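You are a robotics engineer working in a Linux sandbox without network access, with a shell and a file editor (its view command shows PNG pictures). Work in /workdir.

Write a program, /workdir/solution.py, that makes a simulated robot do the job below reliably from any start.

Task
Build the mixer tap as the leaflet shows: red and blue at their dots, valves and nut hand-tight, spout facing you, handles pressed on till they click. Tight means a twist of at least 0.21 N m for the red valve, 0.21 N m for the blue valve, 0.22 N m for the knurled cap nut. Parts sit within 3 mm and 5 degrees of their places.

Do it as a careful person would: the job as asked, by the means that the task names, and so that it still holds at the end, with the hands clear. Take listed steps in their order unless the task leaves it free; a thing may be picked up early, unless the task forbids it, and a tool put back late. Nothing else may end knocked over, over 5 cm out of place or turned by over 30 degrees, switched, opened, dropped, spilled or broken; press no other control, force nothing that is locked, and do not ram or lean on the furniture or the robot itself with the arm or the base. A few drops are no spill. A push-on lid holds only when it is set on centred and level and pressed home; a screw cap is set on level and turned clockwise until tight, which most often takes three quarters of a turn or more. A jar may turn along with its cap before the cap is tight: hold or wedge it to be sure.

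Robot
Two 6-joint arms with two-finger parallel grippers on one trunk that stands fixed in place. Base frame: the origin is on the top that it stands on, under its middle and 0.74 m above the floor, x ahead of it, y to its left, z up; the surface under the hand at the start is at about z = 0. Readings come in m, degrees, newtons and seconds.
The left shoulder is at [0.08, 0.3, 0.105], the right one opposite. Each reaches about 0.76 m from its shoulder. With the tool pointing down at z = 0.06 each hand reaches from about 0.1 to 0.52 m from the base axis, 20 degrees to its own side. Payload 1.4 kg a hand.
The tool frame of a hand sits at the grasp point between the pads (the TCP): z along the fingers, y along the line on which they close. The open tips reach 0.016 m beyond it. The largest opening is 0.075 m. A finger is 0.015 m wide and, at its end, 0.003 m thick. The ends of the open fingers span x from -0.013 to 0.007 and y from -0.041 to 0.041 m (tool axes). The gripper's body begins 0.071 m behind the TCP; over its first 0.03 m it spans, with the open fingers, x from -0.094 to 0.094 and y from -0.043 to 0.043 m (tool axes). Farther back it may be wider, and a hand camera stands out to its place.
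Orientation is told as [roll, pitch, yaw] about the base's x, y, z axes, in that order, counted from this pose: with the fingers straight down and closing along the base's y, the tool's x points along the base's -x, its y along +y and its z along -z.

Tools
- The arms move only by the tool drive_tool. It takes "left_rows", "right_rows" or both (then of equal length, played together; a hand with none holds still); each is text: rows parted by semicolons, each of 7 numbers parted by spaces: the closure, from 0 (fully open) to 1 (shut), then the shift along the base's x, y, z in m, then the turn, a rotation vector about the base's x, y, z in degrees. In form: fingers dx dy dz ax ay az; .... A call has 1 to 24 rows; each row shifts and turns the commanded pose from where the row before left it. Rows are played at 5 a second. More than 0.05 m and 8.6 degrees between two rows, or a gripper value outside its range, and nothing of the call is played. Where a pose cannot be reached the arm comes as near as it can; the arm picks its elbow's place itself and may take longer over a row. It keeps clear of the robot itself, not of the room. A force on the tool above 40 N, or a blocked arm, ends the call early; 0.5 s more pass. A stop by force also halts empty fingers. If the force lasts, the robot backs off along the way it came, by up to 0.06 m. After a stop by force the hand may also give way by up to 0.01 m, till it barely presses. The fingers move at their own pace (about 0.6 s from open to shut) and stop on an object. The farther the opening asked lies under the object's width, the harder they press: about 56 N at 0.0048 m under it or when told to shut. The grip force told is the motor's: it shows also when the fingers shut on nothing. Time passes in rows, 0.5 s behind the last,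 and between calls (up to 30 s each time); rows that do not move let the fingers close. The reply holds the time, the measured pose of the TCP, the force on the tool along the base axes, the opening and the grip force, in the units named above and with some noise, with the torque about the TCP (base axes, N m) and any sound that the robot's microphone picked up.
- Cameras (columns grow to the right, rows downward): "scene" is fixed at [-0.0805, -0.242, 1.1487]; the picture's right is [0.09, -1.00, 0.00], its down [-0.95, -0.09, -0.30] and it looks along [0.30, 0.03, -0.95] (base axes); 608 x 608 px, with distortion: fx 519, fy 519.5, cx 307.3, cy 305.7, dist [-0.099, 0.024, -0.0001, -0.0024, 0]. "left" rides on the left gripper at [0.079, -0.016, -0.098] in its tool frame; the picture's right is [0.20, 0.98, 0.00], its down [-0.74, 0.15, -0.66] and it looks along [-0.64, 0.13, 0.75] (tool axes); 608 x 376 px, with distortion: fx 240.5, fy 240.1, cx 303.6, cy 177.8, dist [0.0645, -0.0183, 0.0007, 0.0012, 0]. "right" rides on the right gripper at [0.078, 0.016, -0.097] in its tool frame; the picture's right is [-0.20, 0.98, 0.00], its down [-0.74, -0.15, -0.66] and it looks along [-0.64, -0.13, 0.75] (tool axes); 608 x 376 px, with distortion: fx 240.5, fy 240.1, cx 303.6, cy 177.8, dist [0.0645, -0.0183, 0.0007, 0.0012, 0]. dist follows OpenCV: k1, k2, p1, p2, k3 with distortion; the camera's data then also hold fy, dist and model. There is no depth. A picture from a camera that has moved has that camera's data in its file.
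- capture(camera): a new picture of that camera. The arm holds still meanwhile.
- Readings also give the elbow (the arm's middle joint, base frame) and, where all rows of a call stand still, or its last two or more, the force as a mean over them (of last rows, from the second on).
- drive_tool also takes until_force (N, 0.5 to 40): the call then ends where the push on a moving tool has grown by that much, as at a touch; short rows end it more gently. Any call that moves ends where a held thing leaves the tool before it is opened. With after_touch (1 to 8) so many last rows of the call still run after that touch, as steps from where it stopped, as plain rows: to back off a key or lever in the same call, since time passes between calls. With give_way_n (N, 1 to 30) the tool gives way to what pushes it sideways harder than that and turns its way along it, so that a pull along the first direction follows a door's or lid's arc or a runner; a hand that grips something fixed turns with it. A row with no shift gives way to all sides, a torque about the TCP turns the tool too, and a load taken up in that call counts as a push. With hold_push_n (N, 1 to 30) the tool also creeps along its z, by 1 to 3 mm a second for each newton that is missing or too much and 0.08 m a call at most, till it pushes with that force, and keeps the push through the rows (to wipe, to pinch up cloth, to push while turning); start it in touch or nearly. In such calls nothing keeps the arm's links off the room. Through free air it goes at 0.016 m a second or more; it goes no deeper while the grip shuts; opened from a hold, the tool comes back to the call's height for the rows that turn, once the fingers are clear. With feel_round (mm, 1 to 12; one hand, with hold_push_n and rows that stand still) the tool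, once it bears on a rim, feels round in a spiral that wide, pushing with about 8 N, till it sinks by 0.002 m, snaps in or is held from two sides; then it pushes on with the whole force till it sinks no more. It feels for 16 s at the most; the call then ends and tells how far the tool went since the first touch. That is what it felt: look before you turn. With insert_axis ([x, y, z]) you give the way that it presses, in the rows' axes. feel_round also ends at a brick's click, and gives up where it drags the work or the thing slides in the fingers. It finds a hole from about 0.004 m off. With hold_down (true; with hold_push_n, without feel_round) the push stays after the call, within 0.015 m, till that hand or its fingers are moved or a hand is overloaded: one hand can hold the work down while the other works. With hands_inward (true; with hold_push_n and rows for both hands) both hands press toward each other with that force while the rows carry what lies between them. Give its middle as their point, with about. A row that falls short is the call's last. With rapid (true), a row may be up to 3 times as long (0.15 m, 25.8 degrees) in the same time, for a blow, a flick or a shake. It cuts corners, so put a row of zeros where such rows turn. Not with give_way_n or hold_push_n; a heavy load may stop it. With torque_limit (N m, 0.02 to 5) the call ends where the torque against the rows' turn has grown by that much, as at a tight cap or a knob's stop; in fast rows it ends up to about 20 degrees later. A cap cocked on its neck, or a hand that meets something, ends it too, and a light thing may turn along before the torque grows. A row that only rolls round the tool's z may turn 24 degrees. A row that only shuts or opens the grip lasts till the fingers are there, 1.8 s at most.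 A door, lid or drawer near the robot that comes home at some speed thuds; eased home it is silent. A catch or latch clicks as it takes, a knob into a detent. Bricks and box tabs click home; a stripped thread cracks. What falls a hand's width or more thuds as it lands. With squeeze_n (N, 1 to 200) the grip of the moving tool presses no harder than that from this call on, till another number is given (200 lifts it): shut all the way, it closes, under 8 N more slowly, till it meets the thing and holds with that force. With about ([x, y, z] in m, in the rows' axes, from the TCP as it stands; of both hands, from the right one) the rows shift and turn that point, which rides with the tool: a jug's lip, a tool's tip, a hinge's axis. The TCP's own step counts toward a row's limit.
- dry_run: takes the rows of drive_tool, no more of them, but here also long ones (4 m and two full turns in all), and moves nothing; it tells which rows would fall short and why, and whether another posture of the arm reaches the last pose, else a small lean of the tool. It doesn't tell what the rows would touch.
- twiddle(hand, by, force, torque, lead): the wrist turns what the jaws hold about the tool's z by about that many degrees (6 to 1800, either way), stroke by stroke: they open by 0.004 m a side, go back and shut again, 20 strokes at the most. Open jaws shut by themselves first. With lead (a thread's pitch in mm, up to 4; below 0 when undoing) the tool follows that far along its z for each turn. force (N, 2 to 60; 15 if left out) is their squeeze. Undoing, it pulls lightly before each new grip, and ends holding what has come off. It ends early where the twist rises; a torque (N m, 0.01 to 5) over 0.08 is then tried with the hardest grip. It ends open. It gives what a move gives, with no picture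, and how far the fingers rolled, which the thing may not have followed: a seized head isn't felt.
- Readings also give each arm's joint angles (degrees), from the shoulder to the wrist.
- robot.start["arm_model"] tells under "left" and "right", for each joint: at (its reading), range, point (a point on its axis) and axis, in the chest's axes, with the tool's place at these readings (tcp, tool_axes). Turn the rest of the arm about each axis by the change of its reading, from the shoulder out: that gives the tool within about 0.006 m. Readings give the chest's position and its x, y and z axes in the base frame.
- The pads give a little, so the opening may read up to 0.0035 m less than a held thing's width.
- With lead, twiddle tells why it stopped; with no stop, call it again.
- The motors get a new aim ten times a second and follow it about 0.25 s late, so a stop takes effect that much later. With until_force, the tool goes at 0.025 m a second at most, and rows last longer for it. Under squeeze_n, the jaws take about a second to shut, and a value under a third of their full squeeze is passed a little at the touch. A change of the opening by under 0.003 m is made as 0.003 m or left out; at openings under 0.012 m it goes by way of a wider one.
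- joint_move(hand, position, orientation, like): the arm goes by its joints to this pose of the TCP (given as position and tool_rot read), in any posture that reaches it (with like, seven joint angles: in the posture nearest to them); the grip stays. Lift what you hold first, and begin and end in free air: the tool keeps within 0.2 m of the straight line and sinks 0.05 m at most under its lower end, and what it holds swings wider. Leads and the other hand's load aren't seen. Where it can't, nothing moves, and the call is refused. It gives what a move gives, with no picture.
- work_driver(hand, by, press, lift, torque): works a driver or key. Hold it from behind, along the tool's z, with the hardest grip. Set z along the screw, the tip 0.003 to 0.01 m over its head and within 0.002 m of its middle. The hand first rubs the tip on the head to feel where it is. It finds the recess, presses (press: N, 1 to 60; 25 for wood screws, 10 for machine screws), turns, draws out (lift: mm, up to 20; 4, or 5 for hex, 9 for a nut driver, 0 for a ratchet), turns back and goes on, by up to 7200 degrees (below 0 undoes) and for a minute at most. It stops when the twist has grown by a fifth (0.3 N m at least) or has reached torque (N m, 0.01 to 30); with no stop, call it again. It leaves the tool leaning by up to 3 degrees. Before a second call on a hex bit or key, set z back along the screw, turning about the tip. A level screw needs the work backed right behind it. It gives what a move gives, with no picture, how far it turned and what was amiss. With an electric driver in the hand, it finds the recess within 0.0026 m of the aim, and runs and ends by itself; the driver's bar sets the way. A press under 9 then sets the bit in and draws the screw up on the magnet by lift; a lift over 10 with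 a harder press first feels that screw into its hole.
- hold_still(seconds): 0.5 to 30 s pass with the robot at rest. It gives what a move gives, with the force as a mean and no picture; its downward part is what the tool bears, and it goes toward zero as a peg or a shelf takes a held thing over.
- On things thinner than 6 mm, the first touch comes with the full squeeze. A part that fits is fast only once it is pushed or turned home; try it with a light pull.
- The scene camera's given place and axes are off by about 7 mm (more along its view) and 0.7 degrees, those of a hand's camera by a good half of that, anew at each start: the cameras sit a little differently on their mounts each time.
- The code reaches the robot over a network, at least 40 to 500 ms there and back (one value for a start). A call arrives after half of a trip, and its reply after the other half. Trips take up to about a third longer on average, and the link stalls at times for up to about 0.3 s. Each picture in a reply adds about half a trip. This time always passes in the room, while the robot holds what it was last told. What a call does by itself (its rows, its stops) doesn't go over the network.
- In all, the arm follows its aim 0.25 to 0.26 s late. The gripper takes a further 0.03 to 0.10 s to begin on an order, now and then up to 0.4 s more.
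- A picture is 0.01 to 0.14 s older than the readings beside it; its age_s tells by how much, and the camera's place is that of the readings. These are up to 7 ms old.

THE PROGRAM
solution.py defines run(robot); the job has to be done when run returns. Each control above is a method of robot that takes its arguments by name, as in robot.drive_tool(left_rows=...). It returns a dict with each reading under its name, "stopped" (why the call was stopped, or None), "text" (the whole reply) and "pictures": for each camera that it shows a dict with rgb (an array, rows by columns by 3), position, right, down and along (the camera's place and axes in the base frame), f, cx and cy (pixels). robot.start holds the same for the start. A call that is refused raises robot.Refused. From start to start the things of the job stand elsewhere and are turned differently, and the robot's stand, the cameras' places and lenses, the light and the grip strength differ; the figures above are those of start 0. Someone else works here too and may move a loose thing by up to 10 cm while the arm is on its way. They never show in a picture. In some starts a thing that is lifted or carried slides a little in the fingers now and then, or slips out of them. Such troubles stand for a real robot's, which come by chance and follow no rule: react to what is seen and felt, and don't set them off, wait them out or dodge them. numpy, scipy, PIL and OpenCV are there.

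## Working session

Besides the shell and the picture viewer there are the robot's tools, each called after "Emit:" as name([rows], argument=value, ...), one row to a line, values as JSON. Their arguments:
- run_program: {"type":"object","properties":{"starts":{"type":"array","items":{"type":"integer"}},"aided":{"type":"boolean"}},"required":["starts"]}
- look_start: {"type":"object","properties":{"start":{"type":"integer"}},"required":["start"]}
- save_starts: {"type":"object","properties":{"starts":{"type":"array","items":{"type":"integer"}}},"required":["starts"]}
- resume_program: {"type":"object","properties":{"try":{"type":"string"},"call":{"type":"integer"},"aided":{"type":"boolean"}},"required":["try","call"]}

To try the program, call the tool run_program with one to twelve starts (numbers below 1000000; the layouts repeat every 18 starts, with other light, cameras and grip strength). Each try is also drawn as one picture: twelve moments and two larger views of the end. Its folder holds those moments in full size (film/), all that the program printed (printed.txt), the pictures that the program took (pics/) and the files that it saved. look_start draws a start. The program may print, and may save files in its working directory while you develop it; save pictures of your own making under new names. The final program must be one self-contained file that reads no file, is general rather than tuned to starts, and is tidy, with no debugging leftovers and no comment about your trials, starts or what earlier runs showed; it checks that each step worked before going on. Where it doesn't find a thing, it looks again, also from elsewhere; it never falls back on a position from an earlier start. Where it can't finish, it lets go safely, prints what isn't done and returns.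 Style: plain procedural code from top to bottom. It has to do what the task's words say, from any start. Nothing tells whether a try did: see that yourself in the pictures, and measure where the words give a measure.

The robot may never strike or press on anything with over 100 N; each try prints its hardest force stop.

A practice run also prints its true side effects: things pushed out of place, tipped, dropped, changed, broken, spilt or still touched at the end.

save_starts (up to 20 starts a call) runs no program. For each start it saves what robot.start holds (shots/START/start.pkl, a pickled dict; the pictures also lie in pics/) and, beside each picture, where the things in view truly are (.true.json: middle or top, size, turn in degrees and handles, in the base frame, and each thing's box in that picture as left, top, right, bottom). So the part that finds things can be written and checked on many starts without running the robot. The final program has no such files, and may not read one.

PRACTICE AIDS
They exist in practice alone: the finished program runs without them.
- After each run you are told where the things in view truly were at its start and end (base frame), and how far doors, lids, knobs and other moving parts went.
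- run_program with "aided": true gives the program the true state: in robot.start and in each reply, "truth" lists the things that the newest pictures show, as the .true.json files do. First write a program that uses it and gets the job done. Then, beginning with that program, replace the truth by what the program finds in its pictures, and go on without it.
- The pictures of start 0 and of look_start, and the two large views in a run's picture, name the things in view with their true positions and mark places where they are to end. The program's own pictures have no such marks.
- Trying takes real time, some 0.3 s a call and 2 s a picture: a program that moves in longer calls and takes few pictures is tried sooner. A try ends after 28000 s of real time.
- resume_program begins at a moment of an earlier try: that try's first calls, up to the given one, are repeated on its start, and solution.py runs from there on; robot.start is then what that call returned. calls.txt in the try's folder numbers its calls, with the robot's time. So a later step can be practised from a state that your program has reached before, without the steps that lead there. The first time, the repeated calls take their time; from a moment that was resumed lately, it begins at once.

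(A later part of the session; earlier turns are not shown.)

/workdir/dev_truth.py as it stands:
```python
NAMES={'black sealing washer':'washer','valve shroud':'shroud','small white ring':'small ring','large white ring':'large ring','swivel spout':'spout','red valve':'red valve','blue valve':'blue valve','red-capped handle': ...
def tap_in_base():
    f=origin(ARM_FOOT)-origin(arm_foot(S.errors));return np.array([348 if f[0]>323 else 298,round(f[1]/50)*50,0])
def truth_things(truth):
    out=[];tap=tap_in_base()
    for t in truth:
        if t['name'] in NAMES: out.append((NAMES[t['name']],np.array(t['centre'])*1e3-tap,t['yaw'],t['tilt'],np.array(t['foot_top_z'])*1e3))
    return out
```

```bash
cd /workdir; ls; wc -l src/*; cat mk.py dev_head.py t9.py
```

```text
ba.py
cam.py
d1.py
d2.py
dev_head.py
dev_truth.py
e1.py
errfit.py
ffit.py
ffit2.py
ffit3.py
ffit4.py
g1.py
g2.py
g3.py
g4.py
g5.py
g6.py
g7.py
g8.py
g9.py
gfit.py
kin.py
lib0.py
mk.py
mont.py
off.py
p1.py
pics
runs
s1.py
s2.py
shots
solution.py
src
start0
t.py
t1.py
t2.py
t3.py
t4.py
t5.py
t6.py
t7.py
t8.py
t9.py
truepose.py
v
  188 src/a_base.py
  197 src/b_move.py
  231 src/c_see.py
  125 src/d_shapes.py
  192 src/e_calib.py
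  243 src/f_find.py
  103 src/g_plan.py
  150 src/h_handle.py
  214 src/i_steps.py
   69 src/j_run.py
 1712 total
import sys,glob,base64,zlib
def core(): return ''.join(open(f).read() for f in sorted(glob.glob('/workdir/src/*.py')))
if __name__=='__main__':
    s=core()
    if sys.argv[1]=='final':
        s='\n'.join(l for l in s.split('\n') if not l.rstrip().endswith('#D')).rstrip()+'\n'
    else:
        st=repr(base64.b64encode(zlib.compress(open(sys.argv[2],'rb').read())).decode()) if len(sys.argv)>2 else None
        s+=open('/workdir/dev_head.py').read()+open(sys.argv[1]).read()+f'\ndef run(robot): dev_run(robot,body,{st})\n'
    compile(s,'solution.py','exec');open('/workdir/solution.py','w').write(s)
# ---- development harness
import pickle,time,traceback,os,io,base64,zlib
np.set_printoptions(precision=2,suppress=True,linewidth=220)
LOG=io.StringIO()
def note(*a):
    print('[%d]'%getattr(getattr(S,'robot',None),'count',0),*[round(float(x),2) if isinstance(x,(float,np.floating)) else x for x in a],file=LOG)
class Spy:
    def __init__(s,robot,count=0): s._r=robot;s.count=count;s.start=robot.start;s.Refused=robot.Refused;s.log=[];s.truth=robot.start.get('truth')
    def __getattr__(s,name):
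        def f(**kw):
            r=getattr(s._r,name)(**kw);s.count+=1
            if r.get('truth'): s.truth=r['truth']
            l={k:v for k,v in r.items() if k!='pictures'};l['pictures']={k:{a:b for a,b in c.items() if a!='rgb'} for k,c in (r.get('pictures') or {}).items()}
            s.log.append(dict(n=s.count,name=name,kw=kw,reply=l,errors=getattr(S,'errors',None),foot=getattr(S,'foot_guess',None)));return r
        return f
class Pk(pickle.Pickler):
    def persistent_id(s,o):
        if isinstance(o,Record) and hasattr(o,'grips'): return ('kind',o.name)
        if o is Record: return ('cls','')
class Un(pickle.Unpickler):
    def persistent_load(s,p): return Record if p[0]=='cls' else {**KINDS,'tray':TRAY,'rest':REST}[p[1]]
def checkpoint(name):
    d={k:v for k,v in vars(S).items() if k!='robot'}
    d['reading']={k:v for k,v in d['reading'].items() if k!='pictures'}
    v=d.get('open_view')
    if v: d['open_view']=Record(free=v.free,lens=v.lens,dist=v.dist)
    with open('cp_%s.pkl'%name,'wb') as f: Pk(f).dump((S.robot.count,d))
    note('checkpoint',name)
def dev_run(robot,body,state=None):
    t0=time.time();c0=time.process_time();count=0;S.clutter=[];S.lost_at=None
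    if state: count,d=Un(io.BytesIO(zlib.decompress(base64.b64decode(state)))).load();vars(S).update(d)
    spy=Spy(robot,count);S.robot=spy
    try: body(spy)
    except Exception: e=traceback.format_exc();note(e);print(e[-900:])
    finally:
        print('calls',spy.count,'real %.0f cpu %.0f'%(time.time()-t0,time.process_time()-c0))
        pickle.dump(spy.log,open('calls.pkl','wb'));open('log.txt','w').write(LOG.getvalue());pickle.dump(KEPT,open('kept.pkl','wb'))
KEPT=[]
def keep(view,tag,items):
    KEPT.append(dict(call=view.call,tag=tag,items=items,hold=getattr(S,'hold',None),truth=S.robot.truth,held=S.held.kind.name if S.held else None,things=[(i.kind.name,i.pose,i.fitted) for i in S.things]))

exec(open('/workdir/dev_truth.py').read())
ASSIST=True
def said(): return [l for l in S.reading['text'].split('\n') if not l.startswith(('left','right','chest','t:'))]
def truth_near(sort,pose):
    est=carry(pose,sort.middle if sort.name!='spout' else [54.5,0,36.5]);T=[t for t in truth_things(S.robot.truth or []) if t[0]==sort.name]
    return est,(min(T,key=lambda t:length(t[1]-est)) if T else None)
def truth_of(item):
    est,t=truth_near(item.kind,item.pose)
    if t: note('   TRUE',t[1],'est-true',est-t[1],'tilt',t[3],'yaw',t[2])
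def assist(view,tap):
    P=held_pose(tap);est,t=truth_near(S.held.kind,P)
    if t:
        ray=unit(est-origin(inverse(tap)@view.eye));d=(est-t[1])@ray
        note('   HELD est-true',est-t[1],'along ray %.1f'%d,'tilt %.1f true %s'%(tilt(P),t[3]))
        if ASSIST and S.held.kind.name!='spout': S.hold=inverse(view.tool)@tap@shift(-d*ray)@P
def body(robot):
    if not hasattr(S,'q'): get_ready(robot)
    if not hasattr(S,'done'): prepare();S.done=0;checkpoint('prep')
    while S.done<len(STEPS):
        job=STEPS[S.done];note('=== STEP',S.done,job.kind.name)
        fit_part(job);S.done+=1;checkpoint('s%d'%S.done)
```

```bash
cd /workdir; cat src/a_base.py src/b_move.py
```

```text
"""Builds the mixer tap of the leaflet with the right arm.

Lengths are in mm and angles in degrees. The world frame lies on the table under the
tap's post, with y toward the red dot. A part's frame has its origin at the middle of
its foot and z along its axis. Poses are 4 x 4 matrices.
"""
import itertools

import cv2
import numpy as np
from scipy.spatial.transform import Rotation


class Record:
    """A bundle of named values."""

    def __init__(self, **values):
        self.__dict__.update(values)


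class Failed(Exception):
    """A step did not work out."""


S = Record()
UP = np.array([0.0, 0.0, 1.0])


# ---------------------------------------------------------------- geometry

def unit(v):
    return v / np.maximum(np.linalg.norm(v, axis=-1, keepdims=True), 1e-9)


def length(v):
    return np.linalg.norm(v, axis=-1)


def shift(p):
    p = np.asarray(p, float)
    pose = np.zeros(p.shape[:-1] + (4, 4)) + np.eye(4)
    pose[..., :3, 3] = p
    return pose


def spin(axis, angle):
    """Turns about the x (0), y (1) or z (2) axis."""
    angle = np.radians(angle)
    i, j = (axis + 1) % 3, (axis + 2) % 3
    pose = np.zeros(np.shape(angle) + (4, 4)) + np.eye(4)
    pose[..., i, i] = pose[..., j, j] = np.cos(angle)
    pose[..., j, i] = np.sin(angle)
    pose[..., i, j] = -np.sin(angle)
    return pose


def motion(x):
    """The pose of a rotation vector followed by a shift."""
    x = np.asarray(x, float)
    pose = shift(x[..., 3:])
    pose[..., :3, :3] = Rotation.from_rotvec(x[..., :3], degrees=True).as_matrix()
    return pose


def numbers(pose):
    """The inverse of motion."""
    turn = Rotation.from_matrix(pose[..., :3, :3]).as_rotvec(degrees=True)
    return np.concatenate([turn, pose[..., :3, 3]], axis=-1)


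def inverse(pose):
    return np.linalg.inv(pose)


def carry(pose, points):
    return np.asarray(points, float) @ np.swapaxes(pose[..., :3, :3], -1, -2) + (
        pose[..., None, :3, 3] if np.ndim(points) > 1 else pose[..., :3, 3])


def origin(pose):
    return pose[..., :3, 3]


def tilt(pose):
    return np.degrees(np.arccos(np.clip(pose[..., 2, 2], -1, 1)))


def azimuth(v):
    return np.degrees(np.arctan2(v[..., 1], v[..., 0]))


def wrap(angle):
    return (angle + 180) % 360 - 180


def grid(*axes):
    return np.array(list(itertools.product(*axes)), float)


# ---------------------------------------------------------------- the arm's model

DOWN = np.diag([-1.0, 1.0, -1.0, 1.0])
ARM_FOOT = shift([60, -300, 0])
LINKS = np.array([[0, 0, 0], [20, 0, 105], [0, 0, 264], [245, 0, 60], [0, 0, -74], [0, 0, 0]])
AXES = (2, 1, 1, 1, 0, 2)
SENSES = np.array([1, 1, 1, 1, -1, -1])
ZEROS = np.array([0, 0, 90, 90, 90, 0])
WRIST_TO_TOOL = shift([-44, 0, -166.25]) @ DOWN
LIMITS = np.array([[-148, -88, 2, -88, 2, -118], [173, 118, 175, 88, 178, 118]])
CAMERA_MOUNT = motion([-29.49, -36.28, 96.84, 78.7, 16.0, -98.6])

# How far the true arm may differ from its readings: joint offsets, sag per N m,
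# the pose of its foot in the world, and the camera on its mount.
ERROR_SPREAD = np.array([0.01, 3, 3, 3, 3, 3, 0, 0.3, 0.4, 0.8, 0.8, 0,
                         0.3, 0.3, 20, 200, 200, 3, 0.3, 0.3, 0.3, 2.5, 2.5, 3.5]) + 1e-4


def joint_frames(q):
    frames, pose = [], np.eye(4)
    for j in range(6):
        pose = pose @ shift(LINKS[j]) @ spin(AXES[j], SENSES[j] * (q[..., j] - ZEROS[j]))
        frames.append(pose)
    return frames


def forward(q):
    return joint_frames(q)[5] @ WRIST_TO_TOOL


def backward(pose):
    """The joint angles for a pose of the tool over the arm's foot; NaN beyond reach."""
    wrist = pose @ inverse(WRIST_TO_TOOL)
    q1 = azimuth(origin(wrist))
    m = spin(2, -q1) @ wrist
    pitch = np.arctan2(m[..., 0, 2], m[..., 2, 2])
    out = m[..., 0, 3] + 74 * np.sin(pitch) - 20
    up = m[..., 2, 3] + 74 * np.cos(pitch) - 105
    span, upper, fore = np.hypot(out, up), 264, np.hypot(245, 60)
    with np.errstate(invalid="ignore"):
        q2 = np.arctan2(out, up) - np.arccos((span**2 + upper**2 - fore**2) / (2 * span * upper))
    forearm = np.arctan2(out - upper * np.sin(q2), up - upper * np.cos(q2)) - np.arctan2(245, 60)
    angles = [np.radians(q1), q2, forearm - q2, pitch - forearm,
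              np.arcsin(np.clip(m[..., 1, 2], -1, 1)), -np.arctan2(m[..., 1, 0], m[..., 1, 1])]
    return np.degrees(np.stack(angles, axis=-1)) + ZEROS


def weight_torques(q):
    frames = joint_frames(q)
    masses = ((3, 12.0, origin(frames[2])), (4, 7.0, origin(frames[3])),
              (6, 11.0, carry(frames[5], [0, 0, -40])))
    torques = [sum(weight * np.sum(np.cross(at - origin(frames[j]), -UP) * frames[j][..., :3, AXES[j]], -1)
                   for last, weight, at in masses if j < last) for j in range(6)]
    return np.stack(torques, axis=-1) * SENSES / 1000


def arm_foot(errors):
    return shift(S.foot_guess) @ motion(errors[12:18])


def true_tool(q, errors=None):
    """Where the tool is in the world when the joints read q."""
    errors = S.errors if errors is None else errors
    return arm_foot(errors) @ forward(q + errors[:6] + errors[6:12] * weight_torques(q))


def true_mount(errors):
    return CAMERA_MOUNT @ motion(errors[18:])


def joints_for(pose):
    """What the joints must read for the tool to be at this pose in the world."""
    q = backward(inverse(arm_foot(S.errors)) @ pose) - S.errors[:6]
    return q - S.errors[6:12] * weight_torques(q - S.errors[6:12] * weight_torques(q))


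def joint_margin(q):
    return np.nan_to_num(np.minimum(q - LIMITS[0], LIMITS[1] - q).min(-1), nan=-99)


def attitude(heading, lean):
    """Fingers down, closing level, and leaning toward the heading."""
    return spin(2, heading) @ spin(1, -np.asarray(lean, float)) @ DOWN


def bearing(point):
    return azimuth(point - origin(arm_foot(S.errors)))


# ---------------------------------------------------------------- room to move

FINGER_TIP = 15.0
FINGER_BACK = [[5.5, 0.1, 14.6], [6.3, 2.5, 14.7], [6.3, 7.5, -12.6], [6.3, 13.9, -28.2], [6.3, 22.6, -48.9],
               [6.3, 26, -56], [6.3, 27, -75]]
FINGER_PAD = [[5.5, 0.1, 14.6], [-4.5, 0, 14.5], [-17.4, 0.1, 0.4], [-32.1, 1.1, -15.7], [-46.8, 2.1, -32.2],
              [-80, 2, -70]]
FINGER_BALLS = np.array(
    [[x, out, z, r] for z, out, r, xs in (
        (13.5, 1.5, 2, (-4, 0, 4)), (8, 2, 2.5, (-9, -2, 4)), (1, 2.5, 3, (-14, -5, 4)),
        (-9, 3.5, 4.5, (-21, -9, 3)), (-23, 6, 7, (-31, -16, 0)), (-41, 10, 11, (-46, -25, -4)),
        (-60, 12, 14, (-74, -50, -27, -6))) for x in xs])
HAND_BALLS = np.array(
    [[x, y, -88, 20] for x in (-76, -44, -10) for y in (-28, 0, 28)]
    + [[-44, 0, -125, 34], [-44, 0, -166, 46], [20, 12, -110, 8], [50, 16, -110, 8], [84, 16, -107, 20]])
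ARM_BALLS = np.array([[0, 0, 0, 55], [60, 0, 60, 50], [150, 0, 60, 45], [245, 0, 60, 50]])
HIGH_POSTURES = backward(shift([[280, 0, 270], [150, 0, 230], [400, 0, 250]]) @ attitude(0, [35, 12, 42]))


def block(centre, half, top, rounding=0.0, yaw=0.0):
    """An upright obstacle with a rounded rectangle for its footprint."""
    return [centre[0], centre[1], np.cos(np.radians(yaw)), np.sin(np.radians(yaw)),
            half[0] - rounding, half[1] - rounding, rounding, top]


def pillar(centre, radius, top):
    return block(centre, (radius, radius), top, radius)


def distances(points, blocks):
    """The distance from each point to each obstacle."""
    cx, cy, cos, sin, hx, hy, rounding, top = np.array(blocks, np.float32).T
    points = points.astype(np.float32)
    x, y = points[..., 0, None] - cx, points[..., 1, None] - cy
    a, b = abs(x * cos + y * sin) - hx, abs(y * cos - x * sin) - hy
    side = np.hypot(np.maximum(a, 0), np.maximum(b, 0)) + np.minimum(np.maximum(a, b), 0) - rounding
    above = points[..., 2, None] - top
    return np.hypot(np.maximum(side, 0), np.maximum(above, 0)) + np.minimum(np.maximum(side, above), 0)


def hand_balls(opening):
    fingers = [FINGER_BALLS * [1, side, 1, 1] + [0, side * opening / 2, 0, 0] for side in (1, -1)]
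    return np.concatenate(fingers + [HAND_BALLS])


def clearances(poses, balls, blocks):
    """The room between each obstacle and the balls, carried by each pose."""
    poses = np.reshape(poses, (-1, 4, 4))
    pieces = [(distances(carry(poses[i:i + 50], balls[:, :3]), blocks) - balls[:, 3:]).min(1)
              for i in range(0, len(poses), 50)]
    return np.concatenate(pieces + [np.zeros((0, len(blocks)))])


def arm_room(q, balls, blocks):
    """The room between each obstacle and the forearm or the hand's balls, at each set of joint angles."""
    forearm = arm_foot(S.errors) @ joint_frames(q + S.errors[:6])[2]
    return np.minimum(clearances(true_tool(q), balls, blocks), clearances(forearm, ARM_BALLS, blocks))


# ---------------------------------------------------------------- moving

def take_reading(reply):
    S.reading = reply
    pose = shift(np.array(reply["right_position"]) * 1000)
    pose[:3, :3] = Rotation.from_euler("xyz", reply["right_tool_rot"], degrees=True).as_matrix()
    told = np.delete(reply["right_joint angles"], 2)
    finer = backward(inverse(ARM_FOOT) @ pose @ DOWN)
    S.q = finer if np.all(abs(finer - told) < 1) else told
    S.opening = reply["right_opening"] * 1000


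def tool():
    return true_tool(S.q)


def row_texts(path, closure):
    poses = forward(np.array(path))
    turns = numbers(poses[1:] @ inverse(poses[:-1]))[:, :3]
    steps = np.diff(origin(poses), axis=0) / 1000
    return ["%.4f %.6f %.6f %.6f %.4f %.4f %.4f" % (closure, *step, *turn) for step, turn in zip(steps, turns)]


def drive(rows, **options):
    """Plays rows and tells whether they went to their end."""
    for i in range(0, len(rows), 24):
        try:
            take_reading(S.robot.drive_tool(right_rows=";".join(rows[i:i + 24]), **options))
        except S.robot.Refused as refusal:
            raise Failed("a move was refused: %s" % refusal)
        if S.reading["stopped"] or "out of reach" in S.reading["text"]:
            note("stopped", S.reading["stopped"], [l for l in S.reading["text"].split("\n") if "reach" in l])  #D
            return False
    return True


def play(path, **options):
    """Shifts the arm's aim along a path of joint angles."""
    return drive(row_texts(path, S.closure), **options)


def joint_line(a, b, step=28.0):
    ends = forward(np.array([a, b]))
    turn = length(numbers(ends[1] @ inverse(ends[0]))[:3])
    count = int(max(length(origin(ends[1]) - origin(ends[0])) / step, turn / 6.5, abs(b - a).max() / 6.5)) + 1
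    while True:
        path = a + (b - a) * np.linspace(0, 1, count + 1)[:, None]
        poses = forward(path)
        turns = length(numbers(poses[1:] @ inverse(poses[:-1]))[:, :3])
        if turns.max() < 8 and length(np.diff(origin(poses), axis=0)).max() < 1.5 * step:
            return path
        count += 1


def route(start, goal, balls, blocks, margin=18.0):
    """A path of joint angles that rises just as far as it must to keep clear of things."""
    best, best_room = None, -np.inf
    shares = sorted(itertools.product((0, 0.2, 0.45, 1), repeat=2), key=sum)
    for high, (a, b) in itertools.product(HIGH_POSTURES, shares):
        corners = [start] + [q + share * (high - q) * [0, 1, 1, 1, 1, 0]
                             for q, share in ((start, a), (goal, b)) if share] + [goal]
        fine = np.concatenate([joint_line(p, q, 12) for p, q in zip(corners, corners[1:])])
        room = arm_room(fine, balls, blocks)
        way = np.r_[0, np.cumsum(length(np.diff(origin(forward(fine)), axis=0)))][:, None]
        need = np.minimum(margin, np.minimum(room[0] + 0.2 * way, room[-1] + 0.2 * (way[-1] - way)) - 3)
        if (room - need).min() > best_room:
            best, best_room = corners, (room - need).min()
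        if best_room >= 0:
            break
    if best_room < -margin / 2:
        raise Failed("no clear way for the arm")
    return np.concatenate([joint_line(p, q) for p, q in zip(best, best[1:])])


def travel(goal):
    """Goes through free air to these joint angles."""
    for _ in range(2):
        path = route(S.q, goal, moving_balls(), obstacles())
        if play(np.r_[path, path[-1:]]):
            return
        check_hold()
    raise Failed("the arm was stopped on its way")


def try_travel(goal):
    try:
        travel(goal)
    except Failed:
        return False
    return True


def glide(pose, step=12.0, **options):
    """Goes straight to a pose from where the tool has got to."""
    start = tool()
    way = np.r_[numbers(pose @ inverse(start))[:3], origin(pose) - origin(start)]
    count = int(max(length(way[3:]) / step, length(way[:3]) / 6)) + 1
    moves = np.linspace(0, 1, count + 1)[:, None] * way
    path = joints_for(shift(origin(start)) @ motion(moves) @ shift(-origin(start)) @ start)
    if np.isnan(path).any():
        raise Failed("a pose is out of reach")
    return play(path, **options)


def lifted(pose, height):
    return shift(height * UP) @ pose


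def raised(pose, height):
    """A pose of the tool so much higher, leaning outward where the arm can't reach it otherwise."""
    pivot = shift(origin(pose)) @ spin(2, bearing(origin(pose)))
    poses = lifted(pivot @ spin(1, -np.arange(0, 31, 3)) @ inverse(pivot) @ pose, height)
    return poses[np.argmax(np.minimum(joint_margin(joints_for(poses)), 3))]


def withdraw(height):
    glide(raised(tool(), height), 10)


def nudge(way, step=12.0, **options):
    """Shifts the arm's aim, whether the tool can follow or not."""
    count = int(length(np.array(way, float)) / step) + 1
    row = "%.4f %.6f %.6f %.6f 0 0 0" % (S.closure, *(arm_foot(S.errors)[:3, :3].T @ way / count / 1000))
    return drive([row] * count, **options)


def set_opening(opening, **options):
    S.closure = float(np.clip(1 - opening / 75, 0, 1))
    play([S.q, S.q], **options)


def look():
    picture = S.robot.capture(camera="right")["pictures"]["right"]
    view = make_view(picture, S.q, S.opening)
    view.call = S.robot.count  #D
    return view
```

```bash
cd /workdir; cat src/c_see.py src/d_shapes.py
```

```text
# ---------------------------------------------------------------- pictures

def make_view(picture, q, opening):
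    rgb = np.ascontiguousarray(picture["rgb"], np.uint8)
    lens = np.array([[picture["f"], 0, picture["cx"]], [0, picture["fy"], picture["cy"]], [0, 0, 1]])
    view = Record(rgb=rgb, lens=lens, dist=np.array(picture["dist"], float), q=q, opening=opening,
                  image=cv2.GaussianBlur((rgb / np.float32(255)) ** 0.75 * 255, (0, 0), 0.5), edges=None)
    pose_view(view)
    return view


def pose_view(view):
    view.tool = true_tool(view.q)
    view.eye = view.tool @ true_mount(S.errors)
    view.free = finger_mask(view)


def pixels(view, local):
    """Where points, given in the camera's frame, show in the picture; far outside if behind it."""
    depth = np.maximum(local[..., 2], 1.0)
    x, y = local[..., 0] / depth, local[..., 1] / depth
    r2 = np.minimum(x * x + y * y, 3.0)
    k1, k2, p1, p2 = view.dist[:4]
    gain = 1 + k1 * r2 + k2 * r2 * r2
    u = x * gain + 2 * p1 * x * y + p2 * (r2 + 2 * x * x)
    v = y * gain + p1 * (r2 + 2 * y * y) + 2 * p2 * x * y
    return np.stack([u, v], -1) * np.diag(view.lens)[:2] + view.lens[:2, 2]


def project(view, points):
    return pixels(view, carry(inverse(view.eye), points))


def rays(view, uv):
    flat = cv2.undistortPoints(np.asarray(uv, float).reshape(-1, 1, 2), view.lens, view.dist).reshape(-1, 2)
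    return unit(np.c_[flat, np.ones(len(flat))] @ view.eye[:3, :3].T)


def on_level(view, uv, height):
    ray = rays(view, uv)
    return origin(view.eye) + ray * ((height - view.eye[2, 3]) / np.minimum(ray[:, 2:], -1e-3))


def sample(image, uv, how=cv2.INTER_LINEAR):
    flat = np.asarray(uv, np.float32).reshape(-1, 2)
    padded = np.resize(flat, (len(flat) // 1024 + 1, 1024, 2))
    values = cv2.remap(image, padded, None, how).reshape((-1,) + image.shape[2:])
    return values[:len(flat)].reshape(uv.shape[:-1] + image.shape[2:])


def is_free(view, uv):
    return sample(view.free, uv, cv2.INTER_NEAREST) > 0


def finger_points(opening, side, points):
    return np.array(points, float) * [1, side, 1] + [0, side * opening / 2, 0]


def finger_mask(view):
    """Marks the part of the picture that the gripper leaves free."""
    free = np.zeros(view.rgb.shape[:2], np.uint8)
    free[3:262, 3:-3] = 1
    camera = inverse(view.eye) @ view.tool
    for side in (1, -1):
        back = finger_points(view.opening, side, FINGER_BACK)
        pad = finger_points(view.opening, side, FINGER_PAD)
        outline = pixels(view, carry(camera, np.r_[back[::-1], pad])).round().astype(np.int32)
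        cv2.fillPoly(free, [outline], 0)
        cv2.polylines(free, [outline], True, 0, 5)
    return free


# ---------------------------------------------------------------- outlines of things

def rim(radius, height, centre=(0, 0), start=0, end=360):
    count = int(np.clip(radius * (end - start) / 130, 4 + (end - start) / 40, 48))
    angle = np.radians(start + (np.arange(count) + 0.5) * (end - start) / count)
    cos, sin = np.cos(angle), np.sin(angle)
    return np.c_[centre[0] + radius * cos, centre[1] + radius * sin, height + 0 * cos, -sin, cos, 0 * cos]


def line(*corners, step=4.0):
    pieces = []
    for a, b in zip(np.array(corners[:-1], float), np.array(corners[1:], float)):
        count = max(int(length(b - a) / step), 1)
        share = (np.arange(count)[:, None] + 0.5) / count
        pieces.append(np.c_[a + share * (b - a), np.tile(unit(b - a), (count, 1))])
    return np.concatenate(pieces)


def bar(a, b, radius, bore=0.0):
    return [*a, *b, radius, bore]


def rod(radius, low, high, centre=(0, 0), bore=0.0):
    return bar((*centre, low), (*centre, high), radius, bore)


def shape(edges, rods=(), solids=(), creases=True):
    """Sharp edges, cylinders whose sides show, and cylinders that only hide what is behind them.

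    Without creases, an edge shows only where it stands against the background.
    """
    sides = [np.c_[piece, np.full(len(piece), way * r[6])] for r in rods for way in (1, -1)
             for piece in [line(r[:3], r[3:6], step=2.5)]]
    return Record(edges=np.concatenate(edges), sides=np.concatenate(sides + [np.zeros((0, 7))]),
                  solids=np.array(list(rods) + list(solids), float).reshape(-1, 8), creases=creases)


def moved_solids(solids, pose):
    return np.c_[carry(pose, solids[:, :3]), carry(pose, solids[:, 3:6]), solids[:, 6:]]


def hidden(points, eye, solids, skin=0.3):
    """Which points lie behind one of the cylinders, as seen from the eye."""
    axis = unit(solids[:, 3:6] - solids[:, :3])
    height = length(solids[:, 3:6] - solids[:, :3])
    start = points[:, None] - solids[:, :3]
    way = (eye - points)[:, None]
    start_z, way_z = (start * axis).sum(2), (way * axis).sum(2) + 1e-9
    a = (way * way).sum(2) - way_z**2 + 1e-9
    b = (start * way).sum(2) - start_z * way_z
    c = (start * start).sum(2) - start_z**2
    square = b * b - a * (c - (solids[:, 6] - skin) ** 2)
    root = np.sqrt(np.maximum(square, 0))
    low, high = (skin - start_z) / way_z, (height - skin - start_z) / way_z
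    enter = np.maximum(np.maximum((-b - root) / a, np.minimum(low, high)), 0)
    leave = np.minimum(np.minimum((-b + root) / a, np.maximum(low, high)), 1)
    widest = np.maximum((a * enter + 2 * b) * enter, (a * leave + 2 * b) * leave) + c
    return ((square > 0) & (leave > enter) & (widest >= (solids[:, 7] + skin) ** 2 * (solids[:, 7] > 0))).any(1)


def outline(form, eye):
    """The points and directions of a shape's edges that face an eye given in the shape's frame."""
    middle, axis, radius = form.sides[:, :3], form.sides[:, 3:6], form.sides[:, 6:]
    toward = eye - middle
    toward -= axis * (toward * axis).sum(1, keepdims=True)
    near = np.minimum(abs(radius) / length(toward)[:, None], 0.99)
    side = abs(radius) * near * unit(toward) + radius * np.sqrt(1 - near**2) * np.cross(axis, unit(toward))
    points, ways = np.r_[form.edges[:, :3], middle + side], np.r_[form.edges[:, 3:], axis]
    shown = ~hidden(points, eye, form.solids)
    if not form.creases:
        shown &= ~hidden(points, 2 * points - eye, form.solids)
    return points[shown], ways[shown]


def seen_outline(view, form, pose, screens):
    """The same in the world, without what the fingers or the screening cylinders hide."""
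    points, ways = outline(form, origin(inverse(pose) @ view.eye))
    points, ways = carry(pose, points), ways @ pose[:3, :3].T
    shown = is_free(view, project(view, points))
    if screens is not None and len(screens):
        shown[shown] = ~hidden(points[shown], origin(view.eye), screens)
    return points[shown], ways[shown]


def normals(view, points, ways):
    uv = project(view, points)
    along = unit(project(view, points + 0.1 * ways) - uv)
    return uv, along[..., ::-1] * [1, -1]


def edge_map(view):
    """Strength and doubled direction of the picture's edges, sharp and blurred."""
    if view.edges is None:
        gx, gy = (cv2.Sobel(view.image, cv2.CV_32F, *d, scale=1 / 8) for d in ((1, 0), (0, 1)))
        xx, yy, xy = (gx * gx).sum(2), (gy * gy).sum(2), (gx * gy).sum(2)
        field = np.dstack([xx - yy, 2 * xy]) / (xx + yy + 90)[..., None] * view.free[..., None]
        view.edges = field.astype(np.float32)
    return view.edges


def edge_scores(view, points, ways):
    """How well outlines (the last axis but one runs along each) lie on edges, from -1 to 1."""
    uv, n = normals(view, points, ways)
    field = sample(edge_map(view), uv)
    return (field[..., 0] * (n[..., 0] ** 2 - n[..., 1] ** 2) + field[..., 1] * 2 * n[..., 0] * n[..., 1]).mean(-1)


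def best_pose(view, form, poses, screens=None):
    """The best of some poses that lie near one another, and its score."""
    middle = poses[len(poses) // 2]
    points, ways = seen_outline(view, form, middle, screens)
    if len(points) < 8:
        return middle, 0.0
    stride = len(points) // 150 + 1
    moves = poses @ inverse(middle)
    scores = edge_scores(view, carry(moves, points[::stride]), ways[::stride] @ np.swapaxes(moves[:, :3, :3], 1, 2))
    return poses[scores.argmax()], scores.max()


def nearest_edges(view, uv, normal, reach):
    """The distance along each normal to the picture's edge, and that edge's weight."""
    steps = np.arange(-reach - 0.5, reach + 0.51, 0.25)
    profile = sample(view.image, uv[:, None] + steps[:, None] * normal[:, None], cv2.INTER_CUBIC)
    slope, steps = length(profile[:, 4:] - profile[:, :-4]), steps[2:-2]
    best = (slope * np.exp(-0.5 * (steps / reach) ** 2)).argmax(1)
    strength = slope[np.arange(len(best)), best]
    found = (best > 0) & (best < len(steps) - 1) & (strength > 7)
    return steps[best], found * np.minimum(strength / 22, 1)


def fit(views, form, pose, spread, pivot=None, screens=None, prior=None, reaches=(4, 3, 2.5, 2, 1.5, 1.5)):
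    """Moves a pose until the shape's outline lies on the edges in the pictures.

    spread tells how far it may turn about and shift along the pivot's axes from the prior pose.
    """
    prior = pose if prior is None else prior
    pivot = shift(origin(prior)) if pivot is None else pivot
    x = numbers(inverse(pivot) @ pose @ inverse(prior) @ pivot)
    stiffness = np.diag(1 / np.array(spread, float) ** 2)
    for reach in reaches:
        information, pull, matched, count = np.zeros((6, 6)), -stiffness @ x, 0.0, 0
        nudges = pivot @ motion(x + 0.01 * np.eye(6)) @ inverse(pivot @ motion(x))
        for view in views:
            points, ways = seen_outline(view, form, pose, screens)
            if len(points) < 4:
                continue
            uv, normal = normals(view, points, ways)
            gap, weight = nearest_edges(view, uv, normal, reach)
            slopes = ((project(view, carry(nudges, points)) - uv) * normal).sum(2) / 0.01
            matched += np.sum(weight * (abs(gap) < 0.8))
            count += len(points)
            weight = weight / (1 + (3 * gap / reach) ** 2) / 0.6
            information += (slopes * weight) @ slopes.T
            pull += slopes @ (weight * gap)
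        x = x + np.linalg.solve(information + stiffness, pull)
        pose = pivot @ motion(x) @ inverse(pivot) @ prior
    return Record(pose=pose, x=x, information=information, match=matched / max(count, 1), count=count)


# ---------------------------------------------------------------- the things of the job

PLATE_TOP, SOCKET_TOP, BOSS_TOP, POST_TOP, STUD_TOP = 62.2, 81.4, 85.0, 117.0, 130.0
SOCKETS = {"red": (0.0, 76.0), "blue": (0.0, -76.0)}
DOTS = np.array([[-11, 38.1, PLATE_TOP], [-11, -38.1, PLATE_TOP]])
TAP = shape(
    [rim(r, z, at) for at in SOCKETS.values() for r, z in ((16, SOCKET_TOP), (9.3, BOSS_TOP))]
    + [rim(6.8, PLATE_TOP, dot) for dot in DOTS] + [rim(10.9, POST_TOP), rim(4.9, STUD_TOP)]
    + [line((x, -79, PLATE_TOP), (x, 92, PLATE_TOP)) for x in (-27, 27)]
    + [rim(27, PLATE_TOP, (0, -79), 180, 360), line((-13, 106, PLATE_TOP), (13, 106, PLATE_TOP)),
       rim(14, PLATE_TOP, (13, 92), 0, 90), rim(14, PLATE_TOP, (-13, 92), 90, 180)],
    [rod(16, 65, SOCKET_TOP, at) for at in SOCKETS.values()] + [rod(10.9, 65, POST_TOP), rod(4.9, POST_TOP, STUD_TOP)],
    [rod(10.8, 62, BOSS_TOP, at) for at in SOCKETS.values()])
TAP_SOLIDS = np.r_[TAP.solids, [rod(27, 40, PLATE_TOP, (0, y)) for y in np.linspace(-79, 79, 7)],
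                   [bar((x, -120, z), (x, 120, z), r) for x, z, r in ((0, 25, 30), (-36, 38, 9), (36, 38, 9))],
                   [bar((-45, y, z), (45, y, z), 10) for y in (-111, 111) for z in (10, 24, 37)]]
ROOM = [block((0, 0), (45, 120), 46), block((0, 0), (12, 140), 4), block((0, 0), (27, 106), PLATE_TOP, 14),
        pillar((0, 0), 11, POST_TOP), pillar((0, 0), 5, STUD_TOP),
        *[pillar(at, 16, BOSS_TOP) for at in SOCKETS.values()],
        block((0, -850), (2000, 500), 900),
        block((0, 864), (2000, 500), 55), block((0, 900), (2000, 500), 120)]


def flat_ring(outer, inner, height):
    return shape([rim(r, z) for z in (height, 0) for r in (outer, inner)], solids=[rod(outer, 0, height, bore=inner)],
                 creases=False)


def kind(name, form, height, grips=(), paint=(), squeeze=200, supports=(0, 10), colour=None, symmetry=0):
    """A kind of thing. A grip is a level on its axis, its width there and how far the tips may reach past it."""
    top = form.edges[0, 2]
    return Record(name=name, form=form, height=height, grips=grips, squeeze=squeeze, supports=supports,
                  paint=[(shade, points[:, :3]) for shade, points in paint], colour=colour, symmetry=symmetry,
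                  middle=np.array([0, 0, height / 2]), least=0.45 if height < 6 else 0.3, top=top,
                  radii=np.unique(length(form.edges[form.edges[:, 2] == top, :2]).round(1)))


SPOKES = [bar((9 * x, 9 * y, 20.3), (25 * x, 25 * y, 20.3), 2.7) for x, y in ((1, 0), (0, 1), (-1, 0), (0, -1))]
TUBE_PATH = [(18, 19), (40, 26), (80, 60), (105, 62), (117, 50), (117, 30)]
TUBE = [bar((a[0], 0, a[1]), (b[0], 0, b[1]), 7.5) for a, b in zip(TUBE_PATH, TUBE_PATH[1:])]
VALVE = shape([rim(8.4, 0), rim(14.9, 16.1), rim(14.9, 33.7), rim(7, 37.7), rim(3.6, 62)],
              [rod(8.4, 0, 16.1), rod(15.1, 16.1, 33.7), rod(7, 33.7, 37.7), rod(3.7, 37.7, 62)])
SHROUD = shape([rim(20.6, 46), rim(7.5, 46), rim(22.6, 0)], [rod(22.5, 0, 44)], [rod(20.6, 40, 46)])
SPOUT = shape([rim(18, 49.5), rim(11.3, 49.5), rim(18, 0)], [rod(18, 0, 49.5)] + TUBE)
NUT = shape([rim(15.5, 19.3), rim(17.7, 0)], [rod(17.7, 0, 16)], [rod(15, 15, 19.3), rod(6, 18, 22)])
HANDLE = shape([rim(8.4, 27.9), rim(10.9, 0)], [rod(10.9, 0, 17)] + SPOKES, [rod(10.9, 16, 25), rod(8.4, 24, 27.9)])
KINDS = {k.name: k for k in [
    *[kind(colour + " valve", VALVE, 62, [(26, 30, 5), (8, 17, 5), (50, 7.5, 4)],
           [(colour, rim(10, 25)), ("brass", line((0, 0, 46), (0, 0, 60), step=2))], colour=colour) for colour in SOCKETS],
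    kind("large ring", flat_ring(19.15, 11.3, 4), 4, [(2, 37.5, 3), (2, 37.5, 1.5)], [("white", rim(15, 4))]),
    kind("small ring", flat_ring(11.15, 4.3, 4), 4, [(2, 22, 3), (2, 22, 1.5)], [("white", rim(8, 4))]),
    kind("washer", flat_ring(16.8, 12.5, 4.2), 5, [(2.5, 34, 3.5), (2.5, 34, 2)], [("black", rim(14, 5))], squeeze=5),
    kind("spout", SPOUT, 49.5, [(34, 36, 12)], [("plain", rim(14.5, 49.5))], supports=(0, 8), symmetry=1),
    *[kind(colour + " handle", HANDLE, 28, [(20, 22, 4.5)], [(colour, rim(5, 28))], colour=colour, symmetry=4)
      for colour in SOCKETS],
    kind("shroud", SHROUD, 46, [(30, 45, 9)], [("plain", rim(14, 46))]),
    kind("nut", NUT, 22, [(10, 36, 5.5)], [("plain", np.r_[rim(4, 21.5), rim(11, 20.5)])])]}

PEG_SEAT = 18.0
PEGS = [(x, y, r) for x, r in ((-100, 15), (-33, 13.5), (35, 9), (100, 15)) for y in (-32, 32)]
TRAY = kind("tray", shape([line((-135, -62.5, 10), (135, -62.5, 10), (135, 62.5, 10), (-135, 62.5, 10),
                                (-135, -62.5, 10), step=8)], solids=[rod(r, 10, 21.5, (x, y)) for x, y, r in PEGS]), 10)
REST = kind("rest", shape([line((-100, -35, 8), (100, -35, 8), (100, 35, 8), (-100, 35, 8), (-100, -35, 8), step=8)],
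                          solids=[rod(11, 8, 46, (x, 0)) for x in (-63, -50, 50, 63)]), 8)
SLABS = {"tray": (135, 62.5), "rest": (100, 35)}


def thing(sort, pose):
    return Record(kind=sort, pose=pose, fitted=False)


def leaflet_blocks(foot, half_width):
    """The leaflet, which leans back from its foot, as a flight of steps."""
    return [block(carry(foot, [300, 0, 0]), (312 - 0.57 * low, half_width), low + 30, 0, azimuth(foot[:3, 0]))
            for low in range(0, 280, 30)]


def blocks_of(item):
    """A thing as obstacles."""
    blocks = []
    for solid in moved_solids(item.kind.form.solids, item.pose):
        a, b, radius = solid[:3], solid[3:6], solid[6]
        level = length(unit(b - a)[:2])
        half = length((b - a)[:2]) / 2 + radius * np.sqrt(max(1 - level**2, 0))
        blocks.append(block((a + b) / 2, (half, radius), max(a[2], b[2]) + radius * level,
                            min(half, radius) * (level < 0.7), azimuth(b - a)))
    if item.kind.name in SLABS:
        blocks.append(block(origin(item.pose), SLABS[item.kind.name], item.kind.height, 0, azimuth(item.pose[:3, 0])))
    return blocks


def balls_of(sort):
    """Balls along the rims of a thing's cylinders."""
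    balls = []
    for solid in sort.form.solids:
        a, b, radius = solid[:3], solid[3:6], solid[6]
        across = np.linalg.svd((b - a)[None])[2][1:]
        size = min(radius, length(b - a) / 2, 5)
        circle = rim(radius - size, 0)[::2, :2] @ across if radius > 8 else np.zeros((1, 3))
        for middle in (a + size * unit(b - a), b - size * unit(b - a)):
            balls.append(np.c_[middle + circle, np.full(len(circle), size if radius > 8 else radius)])
    return np.concatenate(balls)


def moving_balls():
    balls = hand_balls(S.opening)
    if S.held:
        load = balls_of(S.held.kind)
        balls = np.r_[balls, np.c_[carry(S.hold, load[:, :3]), load[:, 3]]]
    return balls


def obstacles(without=None):
    base = origin(arm_foot(S.errors)) - origin(ARM_FOOT)
    blocks = [block((0, 0), (2000, 2000), S.unknown), pillar(base, 55, 900), pillar(origin(arm_foot(S.errors)), 55, 90)]
    others = [item for item in S.things if item not in (without, S.held)]
    return blocks + ROOM + S.leaflet + S.clutter + [b for item in others for b in blocks_of(item)]


def screens(without=None):
    """The cylinders that may hide something from the camera."""
    return np.concatenate([TAP_SOLIDS] + [moved_solids(item.kind.form.solids, item.pose)
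                                          for item in S.things if item is not without])
```

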